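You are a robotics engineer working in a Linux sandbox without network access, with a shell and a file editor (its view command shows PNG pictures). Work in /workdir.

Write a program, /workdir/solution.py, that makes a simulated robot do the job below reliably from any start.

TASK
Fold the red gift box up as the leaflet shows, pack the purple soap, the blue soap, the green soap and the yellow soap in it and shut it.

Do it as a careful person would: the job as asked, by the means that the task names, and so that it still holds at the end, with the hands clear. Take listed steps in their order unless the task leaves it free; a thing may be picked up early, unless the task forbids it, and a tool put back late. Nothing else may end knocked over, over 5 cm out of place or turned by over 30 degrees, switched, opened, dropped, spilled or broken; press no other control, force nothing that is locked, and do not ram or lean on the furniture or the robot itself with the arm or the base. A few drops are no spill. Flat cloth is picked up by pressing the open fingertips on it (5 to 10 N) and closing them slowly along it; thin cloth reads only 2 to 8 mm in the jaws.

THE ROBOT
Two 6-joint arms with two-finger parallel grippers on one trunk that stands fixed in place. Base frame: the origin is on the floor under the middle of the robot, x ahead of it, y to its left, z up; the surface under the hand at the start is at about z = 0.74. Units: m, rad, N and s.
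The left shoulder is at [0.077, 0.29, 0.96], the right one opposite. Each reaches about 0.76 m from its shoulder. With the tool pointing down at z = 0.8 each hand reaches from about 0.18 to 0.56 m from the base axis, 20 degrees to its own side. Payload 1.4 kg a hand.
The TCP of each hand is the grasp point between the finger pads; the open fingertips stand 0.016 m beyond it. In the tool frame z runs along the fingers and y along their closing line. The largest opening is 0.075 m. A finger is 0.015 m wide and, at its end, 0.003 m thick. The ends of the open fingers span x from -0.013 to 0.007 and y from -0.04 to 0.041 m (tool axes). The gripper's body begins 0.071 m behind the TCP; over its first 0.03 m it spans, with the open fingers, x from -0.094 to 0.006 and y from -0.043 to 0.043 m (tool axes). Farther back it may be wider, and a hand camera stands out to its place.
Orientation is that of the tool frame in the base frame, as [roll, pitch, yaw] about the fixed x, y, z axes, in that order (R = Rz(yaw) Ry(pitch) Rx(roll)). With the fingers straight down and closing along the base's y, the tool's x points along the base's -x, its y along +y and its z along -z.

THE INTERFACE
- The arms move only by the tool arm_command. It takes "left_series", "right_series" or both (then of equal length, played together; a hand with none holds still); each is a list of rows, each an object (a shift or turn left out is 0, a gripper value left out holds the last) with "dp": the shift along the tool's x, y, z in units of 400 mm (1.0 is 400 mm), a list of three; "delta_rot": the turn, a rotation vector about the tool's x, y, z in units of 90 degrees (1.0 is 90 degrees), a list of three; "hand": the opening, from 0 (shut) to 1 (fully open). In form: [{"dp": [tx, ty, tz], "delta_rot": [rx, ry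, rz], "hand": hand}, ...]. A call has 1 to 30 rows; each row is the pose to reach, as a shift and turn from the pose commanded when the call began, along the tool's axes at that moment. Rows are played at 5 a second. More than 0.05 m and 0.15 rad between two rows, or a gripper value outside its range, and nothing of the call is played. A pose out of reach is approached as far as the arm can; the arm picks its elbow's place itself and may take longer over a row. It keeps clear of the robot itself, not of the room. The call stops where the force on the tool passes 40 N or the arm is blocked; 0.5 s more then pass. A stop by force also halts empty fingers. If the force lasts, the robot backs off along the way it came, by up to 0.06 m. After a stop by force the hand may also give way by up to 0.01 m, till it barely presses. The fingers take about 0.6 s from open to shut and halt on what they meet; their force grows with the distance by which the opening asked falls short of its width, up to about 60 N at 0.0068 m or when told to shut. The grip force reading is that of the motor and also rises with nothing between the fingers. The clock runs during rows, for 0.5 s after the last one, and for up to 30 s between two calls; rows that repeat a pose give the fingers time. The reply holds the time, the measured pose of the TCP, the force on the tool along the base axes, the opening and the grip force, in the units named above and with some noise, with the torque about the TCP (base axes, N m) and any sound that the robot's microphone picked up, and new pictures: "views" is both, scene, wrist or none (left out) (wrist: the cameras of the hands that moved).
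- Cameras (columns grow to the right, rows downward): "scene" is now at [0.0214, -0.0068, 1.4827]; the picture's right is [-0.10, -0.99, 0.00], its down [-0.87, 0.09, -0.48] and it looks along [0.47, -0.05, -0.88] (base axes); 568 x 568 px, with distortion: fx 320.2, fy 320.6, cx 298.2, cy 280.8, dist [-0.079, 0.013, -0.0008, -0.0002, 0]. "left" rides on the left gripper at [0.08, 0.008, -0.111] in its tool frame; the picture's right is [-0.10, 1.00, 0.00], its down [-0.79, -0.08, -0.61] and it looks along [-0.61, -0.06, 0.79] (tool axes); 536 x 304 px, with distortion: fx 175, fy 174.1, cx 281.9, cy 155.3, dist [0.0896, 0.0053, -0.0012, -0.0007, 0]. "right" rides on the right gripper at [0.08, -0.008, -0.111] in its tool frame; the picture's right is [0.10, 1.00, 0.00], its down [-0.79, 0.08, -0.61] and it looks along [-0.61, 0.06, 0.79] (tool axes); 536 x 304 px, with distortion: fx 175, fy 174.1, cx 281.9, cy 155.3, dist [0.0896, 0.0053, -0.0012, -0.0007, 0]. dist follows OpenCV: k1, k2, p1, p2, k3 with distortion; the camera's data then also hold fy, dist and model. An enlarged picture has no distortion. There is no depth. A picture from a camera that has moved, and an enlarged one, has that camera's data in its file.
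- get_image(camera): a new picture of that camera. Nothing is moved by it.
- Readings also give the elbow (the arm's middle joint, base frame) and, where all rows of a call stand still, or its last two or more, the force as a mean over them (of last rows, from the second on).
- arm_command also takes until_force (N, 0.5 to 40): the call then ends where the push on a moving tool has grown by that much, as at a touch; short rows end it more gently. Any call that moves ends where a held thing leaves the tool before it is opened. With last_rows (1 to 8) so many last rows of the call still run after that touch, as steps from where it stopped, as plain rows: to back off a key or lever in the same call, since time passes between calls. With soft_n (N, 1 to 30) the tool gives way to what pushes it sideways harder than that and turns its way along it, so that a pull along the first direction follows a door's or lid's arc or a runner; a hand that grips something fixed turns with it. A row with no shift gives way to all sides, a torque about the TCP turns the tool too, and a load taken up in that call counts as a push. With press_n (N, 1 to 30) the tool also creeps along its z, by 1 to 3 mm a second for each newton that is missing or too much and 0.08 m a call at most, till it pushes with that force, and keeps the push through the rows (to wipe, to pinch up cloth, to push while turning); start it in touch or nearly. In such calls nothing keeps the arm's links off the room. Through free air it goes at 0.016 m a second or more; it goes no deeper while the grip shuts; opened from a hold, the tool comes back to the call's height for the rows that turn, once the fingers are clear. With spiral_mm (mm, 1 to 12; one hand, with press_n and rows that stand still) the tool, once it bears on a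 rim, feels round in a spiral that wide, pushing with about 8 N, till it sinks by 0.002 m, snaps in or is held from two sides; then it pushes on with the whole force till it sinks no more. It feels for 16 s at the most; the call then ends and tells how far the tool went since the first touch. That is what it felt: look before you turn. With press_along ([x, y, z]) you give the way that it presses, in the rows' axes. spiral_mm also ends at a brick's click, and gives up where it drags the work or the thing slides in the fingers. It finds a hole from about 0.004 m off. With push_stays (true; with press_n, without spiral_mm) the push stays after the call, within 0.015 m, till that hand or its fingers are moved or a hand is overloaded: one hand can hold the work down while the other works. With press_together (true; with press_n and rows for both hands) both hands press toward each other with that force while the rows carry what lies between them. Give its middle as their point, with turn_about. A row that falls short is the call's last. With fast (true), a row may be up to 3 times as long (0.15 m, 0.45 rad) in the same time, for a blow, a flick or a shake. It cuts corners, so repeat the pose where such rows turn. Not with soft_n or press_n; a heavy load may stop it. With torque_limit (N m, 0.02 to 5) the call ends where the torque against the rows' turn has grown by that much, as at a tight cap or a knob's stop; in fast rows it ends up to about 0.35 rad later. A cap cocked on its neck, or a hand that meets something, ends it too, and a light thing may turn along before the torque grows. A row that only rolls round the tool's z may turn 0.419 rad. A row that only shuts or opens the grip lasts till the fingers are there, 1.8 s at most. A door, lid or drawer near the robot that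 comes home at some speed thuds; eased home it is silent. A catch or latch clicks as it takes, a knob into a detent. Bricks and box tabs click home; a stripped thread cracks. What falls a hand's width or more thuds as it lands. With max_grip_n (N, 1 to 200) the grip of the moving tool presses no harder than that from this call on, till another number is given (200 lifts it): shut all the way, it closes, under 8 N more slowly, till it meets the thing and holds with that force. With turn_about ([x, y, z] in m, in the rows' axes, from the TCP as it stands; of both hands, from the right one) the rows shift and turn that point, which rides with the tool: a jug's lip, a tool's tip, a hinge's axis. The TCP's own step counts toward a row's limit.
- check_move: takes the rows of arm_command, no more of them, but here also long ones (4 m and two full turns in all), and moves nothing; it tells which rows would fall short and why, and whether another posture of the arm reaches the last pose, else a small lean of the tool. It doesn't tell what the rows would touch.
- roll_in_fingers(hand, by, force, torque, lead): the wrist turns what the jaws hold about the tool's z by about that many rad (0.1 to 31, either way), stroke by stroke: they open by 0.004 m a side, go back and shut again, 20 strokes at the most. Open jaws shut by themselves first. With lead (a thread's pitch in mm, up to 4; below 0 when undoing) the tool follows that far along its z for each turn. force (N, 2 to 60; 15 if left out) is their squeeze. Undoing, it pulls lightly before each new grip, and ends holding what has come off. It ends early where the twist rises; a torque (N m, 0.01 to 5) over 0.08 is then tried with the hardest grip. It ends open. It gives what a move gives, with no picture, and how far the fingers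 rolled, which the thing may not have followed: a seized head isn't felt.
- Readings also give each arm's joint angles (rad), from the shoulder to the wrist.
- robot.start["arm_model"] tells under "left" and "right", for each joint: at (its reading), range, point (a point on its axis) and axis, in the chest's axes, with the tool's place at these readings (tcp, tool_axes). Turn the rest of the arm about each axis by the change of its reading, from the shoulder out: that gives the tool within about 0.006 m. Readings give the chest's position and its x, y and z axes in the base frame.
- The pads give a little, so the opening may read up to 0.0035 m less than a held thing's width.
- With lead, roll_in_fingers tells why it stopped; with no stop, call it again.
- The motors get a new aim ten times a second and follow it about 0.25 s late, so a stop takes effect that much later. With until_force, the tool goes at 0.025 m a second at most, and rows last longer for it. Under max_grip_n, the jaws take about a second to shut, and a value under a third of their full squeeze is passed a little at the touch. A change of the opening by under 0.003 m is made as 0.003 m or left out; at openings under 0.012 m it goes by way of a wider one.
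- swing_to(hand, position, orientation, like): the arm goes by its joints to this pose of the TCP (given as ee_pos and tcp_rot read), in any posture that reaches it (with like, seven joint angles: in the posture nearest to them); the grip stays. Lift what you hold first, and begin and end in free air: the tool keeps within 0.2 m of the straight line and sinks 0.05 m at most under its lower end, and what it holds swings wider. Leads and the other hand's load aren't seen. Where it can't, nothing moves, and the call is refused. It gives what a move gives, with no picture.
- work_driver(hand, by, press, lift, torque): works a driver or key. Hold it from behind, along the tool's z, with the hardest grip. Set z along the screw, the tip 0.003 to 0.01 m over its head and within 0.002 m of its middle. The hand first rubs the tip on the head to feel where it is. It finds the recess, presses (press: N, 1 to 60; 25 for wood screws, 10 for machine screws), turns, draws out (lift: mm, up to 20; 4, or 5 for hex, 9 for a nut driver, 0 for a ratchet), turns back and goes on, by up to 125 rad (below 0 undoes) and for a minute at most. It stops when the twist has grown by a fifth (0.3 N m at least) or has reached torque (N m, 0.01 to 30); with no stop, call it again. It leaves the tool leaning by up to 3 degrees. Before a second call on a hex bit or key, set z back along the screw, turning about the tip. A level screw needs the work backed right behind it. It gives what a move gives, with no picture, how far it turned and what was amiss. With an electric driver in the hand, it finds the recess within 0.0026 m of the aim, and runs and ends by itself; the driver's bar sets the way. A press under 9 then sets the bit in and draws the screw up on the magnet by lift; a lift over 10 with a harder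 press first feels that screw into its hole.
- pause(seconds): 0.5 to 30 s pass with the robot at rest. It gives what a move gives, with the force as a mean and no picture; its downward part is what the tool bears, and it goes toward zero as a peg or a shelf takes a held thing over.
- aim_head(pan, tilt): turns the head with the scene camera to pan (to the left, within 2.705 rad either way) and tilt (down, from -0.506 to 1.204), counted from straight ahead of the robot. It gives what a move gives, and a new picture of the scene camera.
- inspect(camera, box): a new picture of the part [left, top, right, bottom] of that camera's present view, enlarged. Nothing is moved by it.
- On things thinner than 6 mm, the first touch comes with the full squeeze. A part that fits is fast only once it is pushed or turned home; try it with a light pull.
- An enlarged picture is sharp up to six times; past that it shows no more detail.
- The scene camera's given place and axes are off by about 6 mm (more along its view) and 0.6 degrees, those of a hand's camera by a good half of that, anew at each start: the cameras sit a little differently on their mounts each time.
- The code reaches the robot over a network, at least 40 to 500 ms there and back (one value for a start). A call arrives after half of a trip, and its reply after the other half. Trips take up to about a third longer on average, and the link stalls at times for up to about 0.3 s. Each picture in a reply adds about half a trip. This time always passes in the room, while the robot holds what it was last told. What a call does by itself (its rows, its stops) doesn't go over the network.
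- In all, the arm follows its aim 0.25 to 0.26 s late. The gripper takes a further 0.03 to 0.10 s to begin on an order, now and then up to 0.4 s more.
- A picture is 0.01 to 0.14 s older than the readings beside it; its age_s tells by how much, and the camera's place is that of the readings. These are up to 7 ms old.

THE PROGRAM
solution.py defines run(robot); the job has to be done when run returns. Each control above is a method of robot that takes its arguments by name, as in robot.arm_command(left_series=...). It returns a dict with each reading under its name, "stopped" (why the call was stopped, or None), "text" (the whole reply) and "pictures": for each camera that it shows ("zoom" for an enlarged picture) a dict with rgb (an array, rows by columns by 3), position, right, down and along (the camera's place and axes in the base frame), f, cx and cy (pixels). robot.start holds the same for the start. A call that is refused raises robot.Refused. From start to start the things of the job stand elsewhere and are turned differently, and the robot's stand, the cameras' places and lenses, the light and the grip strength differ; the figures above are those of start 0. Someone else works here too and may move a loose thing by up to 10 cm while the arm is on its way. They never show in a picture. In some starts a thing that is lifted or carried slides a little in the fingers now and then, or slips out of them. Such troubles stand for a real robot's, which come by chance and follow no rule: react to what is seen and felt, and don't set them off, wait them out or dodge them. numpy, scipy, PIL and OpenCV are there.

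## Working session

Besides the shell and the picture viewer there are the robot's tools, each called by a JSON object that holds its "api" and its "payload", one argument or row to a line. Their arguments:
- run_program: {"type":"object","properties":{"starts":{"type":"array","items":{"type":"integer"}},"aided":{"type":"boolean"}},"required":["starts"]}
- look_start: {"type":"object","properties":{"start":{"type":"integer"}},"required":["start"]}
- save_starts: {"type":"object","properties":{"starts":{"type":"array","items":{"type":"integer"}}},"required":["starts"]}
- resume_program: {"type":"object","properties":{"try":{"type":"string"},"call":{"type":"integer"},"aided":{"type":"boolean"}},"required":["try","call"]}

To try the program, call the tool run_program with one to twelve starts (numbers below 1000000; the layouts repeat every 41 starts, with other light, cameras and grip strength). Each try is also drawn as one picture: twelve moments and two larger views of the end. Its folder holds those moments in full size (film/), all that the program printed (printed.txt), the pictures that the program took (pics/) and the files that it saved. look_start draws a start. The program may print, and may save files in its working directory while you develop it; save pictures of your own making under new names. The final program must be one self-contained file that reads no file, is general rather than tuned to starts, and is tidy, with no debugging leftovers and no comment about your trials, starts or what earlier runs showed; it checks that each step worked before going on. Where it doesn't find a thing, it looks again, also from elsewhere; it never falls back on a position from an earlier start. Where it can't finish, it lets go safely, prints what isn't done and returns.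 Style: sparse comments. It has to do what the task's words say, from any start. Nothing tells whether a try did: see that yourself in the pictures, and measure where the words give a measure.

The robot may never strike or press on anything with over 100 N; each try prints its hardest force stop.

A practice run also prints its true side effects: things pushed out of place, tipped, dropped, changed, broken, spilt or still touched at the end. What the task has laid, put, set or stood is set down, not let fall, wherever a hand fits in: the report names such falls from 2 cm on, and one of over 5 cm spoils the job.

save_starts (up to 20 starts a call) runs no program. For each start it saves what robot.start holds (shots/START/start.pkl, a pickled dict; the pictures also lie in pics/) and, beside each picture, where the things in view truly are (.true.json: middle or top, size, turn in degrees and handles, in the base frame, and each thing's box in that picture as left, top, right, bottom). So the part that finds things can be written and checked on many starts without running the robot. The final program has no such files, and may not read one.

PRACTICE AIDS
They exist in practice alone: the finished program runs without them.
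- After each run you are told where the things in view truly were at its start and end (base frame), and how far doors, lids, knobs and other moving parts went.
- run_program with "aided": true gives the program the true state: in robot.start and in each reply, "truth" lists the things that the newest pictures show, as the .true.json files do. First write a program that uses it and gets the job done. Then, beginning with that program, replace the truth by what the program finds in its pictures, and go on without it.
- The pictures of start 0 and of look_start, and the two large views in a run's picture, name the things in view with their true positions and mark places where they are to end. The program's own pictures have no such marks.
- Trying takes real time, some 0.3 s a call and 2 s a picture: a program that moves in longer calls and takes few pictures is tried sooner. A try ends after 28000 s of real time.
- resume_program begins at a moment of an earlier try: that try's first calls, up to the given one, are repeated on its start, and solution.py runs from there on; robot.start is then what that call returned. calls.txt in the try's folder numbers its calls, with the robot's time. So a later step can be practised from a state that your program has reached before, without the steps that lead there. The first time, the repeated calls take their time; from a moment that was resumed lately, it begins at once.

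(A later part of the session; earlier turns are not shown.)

View /workdir/pics/m.png

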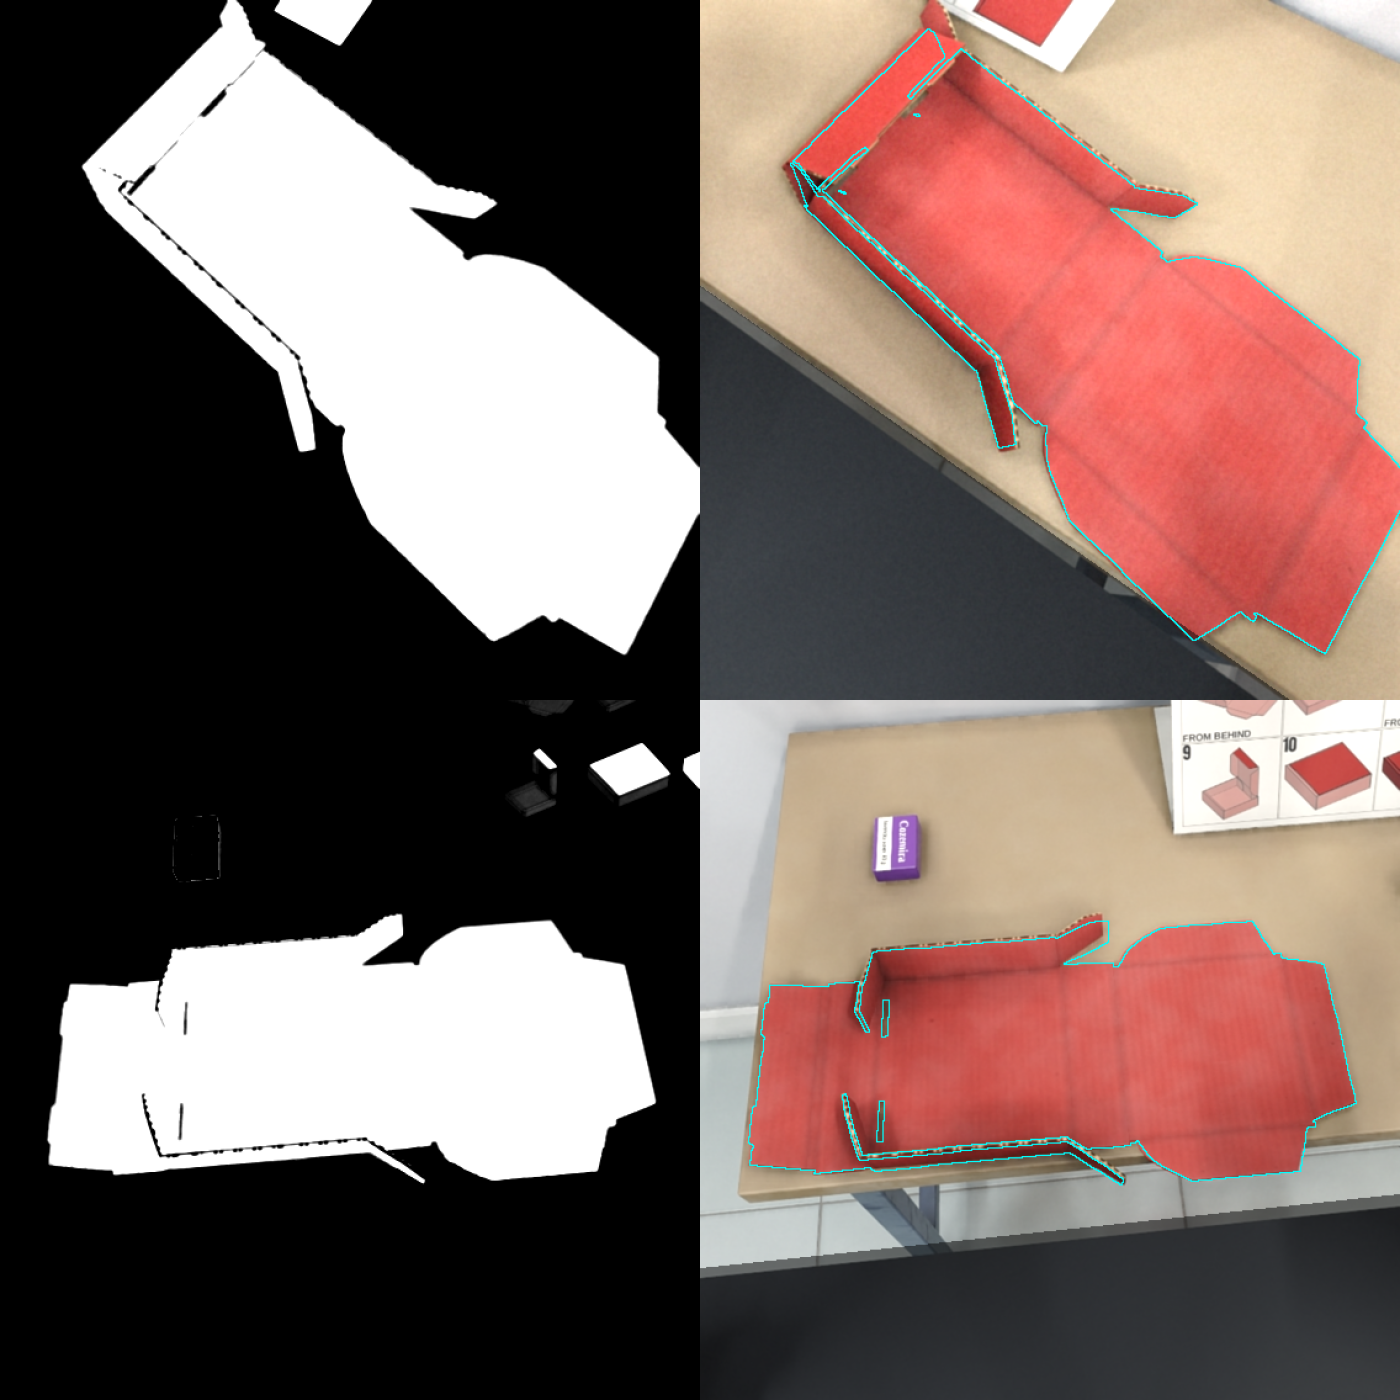

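```bash
cd /workdir; ls; wc -l src/* dev/*.py
```

```text
__pycache__
dev
mk.py
old
pics
runs
shots
solution.py
src
start0
    95 src/a_math.py
   153 src/b_arm.py
    85 src/c_box.py
    99 src/d_room.py
    84 src/e_camera.py
   149 src/f_see.py
   165 src/g_rig.py
   443 src/h_strokes.py
   125 src/i_plan.py
    38 src/j_eyes.py
   231 src/k_fold.py
   200 src/l_soap.py
    70 src/m_main.py
     8 dev/S.py
    50 dev/dry.py
     9 dev/ed.py
    24 dev/fake.py
   101 dev/harness.py
    33 dev/lay.py
    13 dev/mont.py
    13 dev/obs.py
    28 dev/stub.py
    10 dev/t20.py
     7 dev/t21.py
    23 dev/t22.py
     9 dev/t23.py
    15 dev/t24.py
    16 dev/t25.py
     9 dev/t30.py
    23 dev/t31.py
    10 dev/t32.py
     8 dev/t33.py
    17 dev/t34.py
    12 dev/v1.py
    24 dev/x_seat.py
    11 dev/x_sides.py
  2410 total
```

```bash
cd /workdir; cat src/a_*.py src/b_*.py src/c_*.py src/d_*.py
```

```text
import itertools
import re
from functools import cached_property

import cv2
import numpy as np
from scipy.ndimage import map_coordinates
from scipy.optimize import least_squares
from scipy.spatial import cKDTree
from scipy.spatial.transform import Rotation

MM, DEG = 0.001, np.pi / 180
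EX, EY, UP = np.eye(3)
TABLE = 0.74


class Failed(Exception):
    pass


class Stopped(Exception):
    pass


def unit(v):
    v = np.asarray(v, float)
    return v / np.linalg.norm(v, axis=-1, keepdims=True)


def dot(a, b):
    return (a * b).sum(-1)


def turn(w):
    w = np.asarray(w, float)
    return Rotation.from_rotvec(w.reshape(-1, 3)).as_matrix().reshape(w.shape + (3,))


def rotvec(R):
    return Rotation.from_matrix(R[..., :3, :3]).as_rotvec()


def pose(p=(0, 0, 0), R=np.eye(3)):
    p, R = np.asarray(p, float), np.asarray(R, float)
    T = np.zeros(np.broadcast_shapes(p.shape[:-1], R.shape[:-2]) + (4, 4))
    T[..., :3, :3], T[..., :3, 3], T[..., 3, 3] = R, p, 1
    return T


def inv(T):
    R = np.swapaxes(T[..., :3, :3], -1, -2)
    return pose(-(R @ T[..., :3, 3:])[..., 0], R)


def apply(T, P):
    return np.asarray(P, float) @ T[:3, :3].T + T[:3, 3]


def shifted(T, d):
    return pose(T[..., :3, 3] + d, T[..., :3, :3])


def backed(T, d):
    return shifted(T, -d * T[..., :3, 2])


def frame(z, x):
    z = unit(z)
    x = unit(x - z * dot(np.asarray(x, float), z)[..., None])
    return np.stack([x, np.cross(z, x), z + 0 * x], -1)


def gap(A, B):
    """Shift and turn (world axes) that lead from A to B."""
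    return np.r_[B[:3, 3] - A[:3, 3], rotvec(B[:3, :3] @ A[:3, :3].T)]


def nudged(T, d):
    return pose(T[:3, 3] + d[:3], turn(d[3:]) @ T[:3, :3])


def between(A, B, step=0.04, swing=0.13):
    d = gap(A, B)
    n = max(1, int(np.ceil(max(np.linalg.norm(d[:3]) / step, np.linalg.norm(d[3:]) / swing))))
    return [nudged(A, d * i / n) for i in range(1, n + 1)]


def wrap(a, period=2 * np.pi):
    return (a + period / 2) % period - period / 2


def every(*choices):
    return np.array(list(itertools.product(*choices)), float).T


# A hand's pose is that of the point between its fingertips.
SIDE = {"left": 1.0, "right": -1.0}
OTHER = {"left": "right", "right": "left"}
TIP = pose([-0.003, 0, 0.016])
WRIST = np.array([-0.0408, 0, -0.1824])
LOW = np.array([-2.583, -1.536, 0.035, -1.536, 0.035, -2.059])
HIGH = np.array([3.019, 2.059, 3.054, 1.536, 3.107, 2.059])
UPPER, FORE, NECK, KINK, JAWS = 0.264, 0.2522, 0.074, 0.2402, 0.075
UNSEEN_GIVE = np.array([0.3, 0.3, 0.3, 0.14, 0.12, 0.1])
STIFFNESS = np.array([280, 320, 260, 13.5, 13, 10]) / (1 + UNSEEN_GIVE)

# Spheres (x, y, z, radius) that fill a finger and the rest of the hand.
FINGER = MM * np.array([
    [5, 1.5, -2, 2], [-5, 1.5, -2, 2], [5, 3, -15, 3], [-6, 3, -15, 3], [-18, 3, -15, 3], [3, 6, -30, 6],
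    [-14, 5, -30, 5], [-31, 5, -30, 5], [0, 11, -48, 9], [-25, 10, -48, 9], [-48, 8, -48, 8],
    [-2, 16, -66, 11], [-30, 16, -66, 11], [-58, 14, -66, 11], [-80, 12, -75, 11]])
PALM = MM * np.array([[x, y, -100, 18] for x in (-6, -41, -76) for y in (-28, 0, 28)]
                     + [[-41, 0, -135, 36], [83, 0, -127, 17], [55, 0, -135, 8], [28, 0, -140, 8]])
LINK_RADII = MM * np.array([40, 36, 30, 36, 46, 38, 38, 40, 42, 48, 44, 44, 44, 60])
N_FINGERS = 2 * len(FINGER)
N_HAND = N_FINGERS + len(PALM)
RADII = np.r_[FINGER[:, 3], FINGER[:, 3], PALM[:, 3], LINK_RADII]
ENDS = np.flatnonzero(np.tile(FINGER[:, 2] > -0.02, 2))


def links(hand, q):
    """The hand's pose and the places of shoulder, elbow, fourth joint and wrist."""
    s = SIDE[hand]
    q = np.asarray(q, float)
    a, b, c, d, e, f = (q[..., i, None] for i in range(6))
    out = np.cos(a) * EX - s * np.sin(a) * EY
    across = np.cross(UP, out)

    def bent(angle):
        return out * np.sin(angle) + UP * np.cos(angle)

    shoulder = [0.06, 0.3 * s, 0.96] + 0.02 * out
    elbow = shoulder + UPPER * bent(b)
    fourth = elbow + FORE * bent(b + c - KINK)
    u = bent(b + c + d)
    wrist = fourth + NECK * u
    z = u * np.sin(e) - s * across * np.cos(e)
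    x = np.cross(across, u)
    x = x * np.cos(f) - s * np.cross(z, x) * np.sin(f)
    R = np.stack([x, np.cross(z, x), z], -1)
    return pose(wrist - R @ WRIST, R), shoulder, elbow, fourth, wrist


def joints(hand, T):
    s = SIDE[hand]
    R = T[..., :3, :3]
    d = T[..., :3, 3] + R @ WRIST - [0.06, 0.3 * s, 0.96]
    out = unit(d * [1, 1, 0])
    across, x, z = np.cross(UP, out), R[..., 0], R[..., 2]
    pitch = np.arctan2(dot(z, out), z[..., 2]) % (2 * np.pi)
    u = out * np.sin(pitch)[..., None] + UP * np.cos(pitch)[..., None]
    x0 = np.cross(across, u)
    e = d - NECK * u - 0.02 * out
    reach = np.linalg.norm(e, axis=-1)
    bend = np.arccos(np.clip((reach ** 2 - UPPER ** 2 - FORE ** 2) / (2 * UPPER * FORE), -1, 1))
    second = np.arctan2(dot(e, out), e[..., 2]) - np.arctan2(FORE * np.sin(bend), UPPER + FORE * np.cos(bend))
    return np.stack([-s * np.arctan2(out[..., 1], out[..., 0]), second, bend + KINK, pitch - second - bend - KINK,
                     np.pi / 2 + s * np.arcsin(np.clip(dot(z, across), -1, 1)),
                     -s * np.arctan2(dot(np.cross(x0, x), z), dot(x0, x))], -1)


def leeway(q):
    """How far a posture is from the joints' limits and from full stretch, in about millimetres."""
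    room = np.minimum(q - LOW - [0, 0, 0, 0, 0.2, 0], HIGH - q - [0, 0, 0, 0, 0.2, 0]).min(-1)
    reach = np.sqrt(UPPER ** 2 + FORE ** 2 + 2 * UPPER * FORE * np.cos(np.maximum(q[..., 2] - KINK, 0)))
    return np.minimum(room * 80, (UPPER + FORE - 0.007 - reach) * 640)


def give(hand, q, load):
    """How far the soft joints yield when the fingertips exert this force and torque."""
    T, shoulder, elbow, fourth, wrist = links(hand, q)
    s = SIDE[hand]
    foot = np.array([0.06, 0.3 * s, 0.96])
    across = np.cross(UP, unit(shoulder - foot))
    axes = -s * UP, across, across, across, s * np.cross(unit(wrist - fourth), across), -s * T[..., :3, 2]
    return np.stack([dot(axis, np.cross(T[..., :3, 3] - point, load[..., :3]) + load[..., 3:])
                     for axis, point in zip(axes, (foot, shoulder, elbow, fourth, wrist, wrist))], -1) / STIFFNESS


def hand_spheres(T, opening):
    sideways = np.r_[np.ones(len(FINGER)), -np.ones(len(FINGER)), np.zeros(len(PALM))][:, None] * EY
    P = np.r_[FINGER[:, :3], FINGER[:, :3] * [1, -1, 1], PALM[:, :3]]
    P = P + sideways * np.asarray(opening)[..., None, None] / 2
    return P @ np.swapaxes(T[..., :3, :3], -1, -2) + T[..., None, :3, 3]


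def spheres(hand, q, opening):
    T, shoulder, elbow, fourth, wrist = links(hand, q)
    motor = unit(np.cross(wrist - fourth, np.cross(UP, shoulder - [0.06, 0.3 * SIDE[hand], 0])))
    arm = [wrist + 0.078 * motor, wrist + 0.04 * motor, wrist, (wrist + fourth) / 2]
    arm += [fourth + (elbow - fourth) * t for t in (0, 0.2, 0.4, 0.6, 0.8)]
    arm += [elbow + (shoulder - elbow) * t for t in (0, 0.25, 0.5, 0.75, 1)]
    return np.concatenate([hand_spheres(T, opening), np.stack(arm, -2)], -2)


class Arm:
    """Where an arm truly is for its readings; learnt from what its camera sees."""
    SPREAD = np.r_[0.02, 0.02, 0.02, 0.05, 0.04, 0.04, [0.003] * 3, [0.007] * 3, 0.008, 0.008, 0.003]

    def __init__(self, hand, start):
        self.hand = hand
        self.errors = np.zeros(len(self.SPREAD))
        self.mount = inv(self.read(start)) @ camera_pose(start["pictures"][hand])
        self.views = []

    def read(self, reply):
        R = Rotation.from_euler("xyz", reply[self.hand + "_tcp_rot"]).as_matrix()
        return pose(reply[self.hand + "_ee_pos"], R) @ TIP

    def slack(self, q, errors):
        pitch = q[..., 1:4].sum(-1, keepdims=True)
        return errors[:6] + np.sin(pitch) * [0, 0, 0.003, 0.012, 0, 0]

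    def true(self, T, errors=None):
        errors = self.errors if errors is None else errors
        q = joints(self.hand, T)
        off = T[..., :3, 3] - links(self.hand, q)[0][..., :3, 3]
        return shifted(links(self.hand, q + self.slack(q, errors))[0], errors[12:15] + off)

    def solve(self, T):
        return joints(self.hand, shifted(T, -self.errors[12:15]))

    def asked(self, q):
        return q - self.slack(q, self.errors)

    def order(self, T):
        return links(self.hand, self.asked(self.solve(T)))[0]

    def at(self, q):
        return shifted(links(self.hand, q)[0], self.errors[12:15])

    def camera(self, T, errors=None):
        errors = self.errors if errors is None else errors
        return self.true(T, errors) @ nudged(self.mount, errors[6:12])

    def learn(self, reading, seen):
        self.views.append((reading, seen))
        readings, seen = (np.array(v) for v in zip(*self.views))
        tip = inv(self.mount)

        def misfit(errors):
            A, B = self.camera(readings, errors) @ tip, seen @ tip
            turned = rotvec(A[:, :3, :3] @ np.swapaxes(B[:, :3, :3], 1, 2))
            return np.r_[(A - B)[:, :3, 3].ravel() / 0.0013, turned.ravel() / 0.005, errors / self.SPREAD]

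        self.errors = least_squares(misfit, self.errors, loss="soft_l1", f_scale=2, x_scale=self.SPREAD).x


# The blank in mm: x to its right side, y to the lid. Each panel has a parent, the middle of its crease,
# the way from there to its free edge, and an outline.
def mirrored(half):
    return half + [(-x, y) for x, y in half[::-1]]


PANELS = {
    "base": (None, (0, 0), (1, 0), mirrored([(91.5, -86.5), (91.5, 86.5)])),
    "front": ("base", (0, -86.5), (0, -1), mirrored([(91.5, -86.5), (91.5, -134.6)])),
    "rim": ("front", (0, -134.6), (0, -1), mirrored([(88.5, -134.6), (88.5, -141.4)])),
    "inner": ("rim", (0, -141.4), (0, -1),
              mirrored([(88.5, -141.4), (85.5, -186), (68, -186), (66, -189), (34, -189), (32, -186)])),
    "back": ("base", (0, 86.5), (0, 1), mirrored([(91.5, 86.5), (91.5, 134.5)])),
    "lid": ("back", (0, 134.5), (0, 1), mirrored([(87, 134.5), (87, 297.7)])),
    "flap": ("lid", (0, 297.7), (0, 1), mirrored([(82, 297.7), (71, 336.5)]))}
for _mark, _s in (("+", 1), ("-", -1)):
    for _name, _parent, _crease, _way, _outline in (
            ("side", "base", (91.5, 0), (1, 0), [(91.5, -83.2), (139.7, -83.2), (139.7, 83.2), (91.5, 83.2)]),
            ("front ear", "side" + _mark, (116, -83.2), (0, -1),
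             [(94.5, -83.2), (94.5, -141.7), (129, -141.7), (138, -123), (138, -83.2)]),
            ("back ear", "side" + _mark, (116, 83.2), (0, 1),
             [(94.5, 83.2), (94.5, 137.3), (128, 137.3), (138, 119), (138, 83.2)]),
            ("wing", "lid", (87, 216), (1, 0),
             [(87, 141), (96, 146), (106, 153), (116, 166), (127, 184), (127, 276), (87, 290)])):
        PANELS[_name + _mark] = (_parent, (_s * _crease[0], _crease[1]), (_s * _way[0], _way[1]),
                                 [(_s * x, y) for x, y in _outline])
HALF_CARD = 1.5 * MM
FLAT, OUTLINE, EXTENT = {}, {}, {}
for _name, (_parent, _crease, _way, _outline) in PANELS.items():
    FLAT[_name] = pose(MM * np.r_[_crease, 0], frame(UP, np.r_[_way, 0.0]))
    _P = apply(inv(FLAT[_name]), MM * np.c_[_outline, np.zeros(len(_outline))])
    OUTLINE[_name] = _P if np.cross(_P, np.roll(_P, -1, 0))[:, 2].sum() > 0 else _P[::-1]
    EXTENT[_name] = pose((_P.max(0) + _P.min(0)) / 2), (_P.max(0) - _P.min(0)) / 2 + HALF_CARD * UP
CREASES = [name for name in PANELS if name != "base"]
JOINT = {name: inv(FLAT[PANELS[name][0]]) @ FLAT[name] for name in CREASES}


def hinge(degrees):
    c, s = np.cos(degrees * DEG), np.sin(degrees * DEG)
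    return np.array([[c, 0, -s, 0], [0, 1, 0, 0], [s, 0, c, 0], [0, 0, 0, 1]])


def lying(x, y, yaw):
    return pose([x, y, TABLE + HALF_CARD], turn([0, 0, yaw]))


HOME = lying(0, 0, 0)


class Box:
    """The base's pose and each crease's angle in degrees."""

    def __init__(self, T, angles=None):
        self.T = T
        self.angles = dict(angles or dict.fromkeys(CREASES, 0.0))

    def but(self, angles=(), T=None):
        return Box(self.T if T is None else T, {**self.angles, **dict(angles)})

    @cached_property
    def frames(self):
        F = {"base": self.T}
        for name in CREASES:
            F[name] = F[PANELS[name][0]] @ JOINT[name] @ hinge(self.angles[name])
        return F

    def point(self, x, y, z):
        return apply(self.T, MM * np.array([x, y, z - 1.5]))

    def blocks(self, without=()):
        return [(F @ EXTENT[name][0], EXTENT[name][1]) for name, F in self.frames.items() if name not in without]

    def corners(self):
        return np.concatenate([apply(F, OUTLINE[name]) for name, F in self.frames.items()])

    @property
    def place(self):
        """The move along the table that takes a box from HOME to here."""
        return self.T @ inv(HOME)

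    @property
    def yaw(self):
        return np.arctan2(self.T[1, 0], self.T[0, 0])


SOAP = MM * np.array([68, 44, 21])
TOP = pose([0, 0, TABLE - 0.1]), np.array([2, 2, 0.1])
PLATE = pose([0.054, 0, 0.815]), np.array([0.114, 0.41, 0.042])
MOUNTS = [(pose([0.06, y, 0.9]), np.array([0.05, 0.05, 0.06])) for y in (-0.3, 0.3)]
ROBOT_BLOCKS = [PLATE, (pose([0, 0, 0.8]), np.array([0.045, 0.045, 0.75]))] + MOUNTS


def distances(P, blocks):
    """Signed distance of each point to the nearest block."""
    points = P.reshape(-1, 3).T
    near = np.ones(points.shape[1])
    for T, half in blocks:
        x, y, z = np.abs(T[:3, :3].T @ points - (T[:3, 3] @ T[:3, :3])[:, None]) - half[:, None]
        outside = np.sqrt(np.maximum(x, 0) ** 2 + np.maximum(y, 0) ** 2 + np.maximum(z, 0) ** 2)
        near = np.minimum(near, outside + np.minimum(np.maximum(np.maximum(x, y), z), 0))
    return near.reshape(P.shape[:-1])


def apart(P, radii, Q, others):
    d = dot(P, P)[..., None] + dot(Q, Q)[..., None, :] - 2 * P @ np.swapaxes(Q, -1, -2)
    return (np.sqrt(np.maximum(d, 0)) - radii[:, None] - others).min((-1, -2))


def off_things(P, blocks, touching):
    """Room between a hand or arm and these blocks. With touching, the fingertips may meet them."""
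    spare = distances(P, blocks) - RADII[:P.shape[-2]]
    spare[..., N_FINGERS:] -= 0.006
    if touching:
        spare[..., ENDS] = 1
    return spare.min(-1)


def off_itself(P):
    body = (distances(P[..., :-4, :], ROBOT_BLOCKS) - RADII[:-4] - 0.006).min(-1)
    return np.minimum(body, apart(P[..., :N_HAND, :], RADII[:N_HAND], P[..., -7:, :], RADII[-7:]) - 0.005)


def off_arm(P, other):
    return apart(P, RADII, other, RADII) - 0.008


class Room:
    """What the arms have to keep clear of. The edge's x axis points onto the table."""

    def __init__(self):
        self.edge, self.ends = None, None
        self.fixtures = []
        self.soaps = {}

    def depth(self, P):
        """How far these points are from falling off the table."""
        x, y, _ = np.moveaxis(apply(inv(self.edge), P), -1, 0)
        return np.minimum(x, np.minimum(y - self.ends[0], self.ends[1] - y))

    def soap_blocks(self, without=()):
        return [(T, SOAP / 2) for name, T in self.soaps.items() if name not in without]

    def off_fixtures(self, P):
        return (distances(P, self.fixtures) - RADII - 0.015).min(-1)

    def clearance(self, P, box=None, others=(), without=(), touching=False):
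        things = [TOP] + (box.blocks(without) if box else []) + self.soap_blocks(without)
        return np.minimum.reduce([off_things(P, things, touching), self.off_fixtures(P), off_itself(P)]
                                 + [off_arm(P, other) for other in others])


def find_way(start, goal, spare, margin, rng):
    """A list of postures from start to goal between which nothing is in the way, or None."""
    margin = min(margin, spare(np.array([start, goal])).min() - 0.001)

    def free(a, b):
        steps = int(np.abs((b - a) * [1, 1, 0.7, 0.6, 0.5, 0.3]).max() / 0.02) + 2
        return (spare(np.linspace(a, b, steps)) > margin).all()

    low = np.maximum(np.minimum(start, goal) - 0.7, LOW + 0.1)
    high = np.minimum(np.maximum(start, goal) + 0.7, HIGH - 0.1)
    low[2], low[4], high[4] = max(low[2], 0.6), max(low[4], 0.35), min(high[4], 2.8)
    if free(start, goal):
        return [start, goal]
    trees = [[[start]], [[goal]]]
    for attempt in range(500):
        mine, theirs = trees[attempt % 2], trees[1 - attempt % 2]
        aim = rng.uniform(low, high)
        way = min(mine, key=lambda w: np.linalg.norm(w[-1] - aim))
        aim = way[-1] + (aim - way[-1]) * min(1, rng.uniform(0.2, 0.8) / np.linalg.norm(aim - way[-1]))
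        if not free(way[-1], aim):
            continue
        mine.append(way + [aim])
        back = min(theirs, key=lambda w: np.linalg.norm(w[-1] - aim))
        if free(aim, back[-1]):
            way = (way + [aim] + back[::-1])[::-1 if attempt % 2 else 1]
            short = way[:1]
            while len(way) > 1:
                way = way[next(i for i in range(len(way) - 1, 0, -1) if i == 1 or free(way[0], way[i])):]
                short.append(way[0])
            return short
    return None
```

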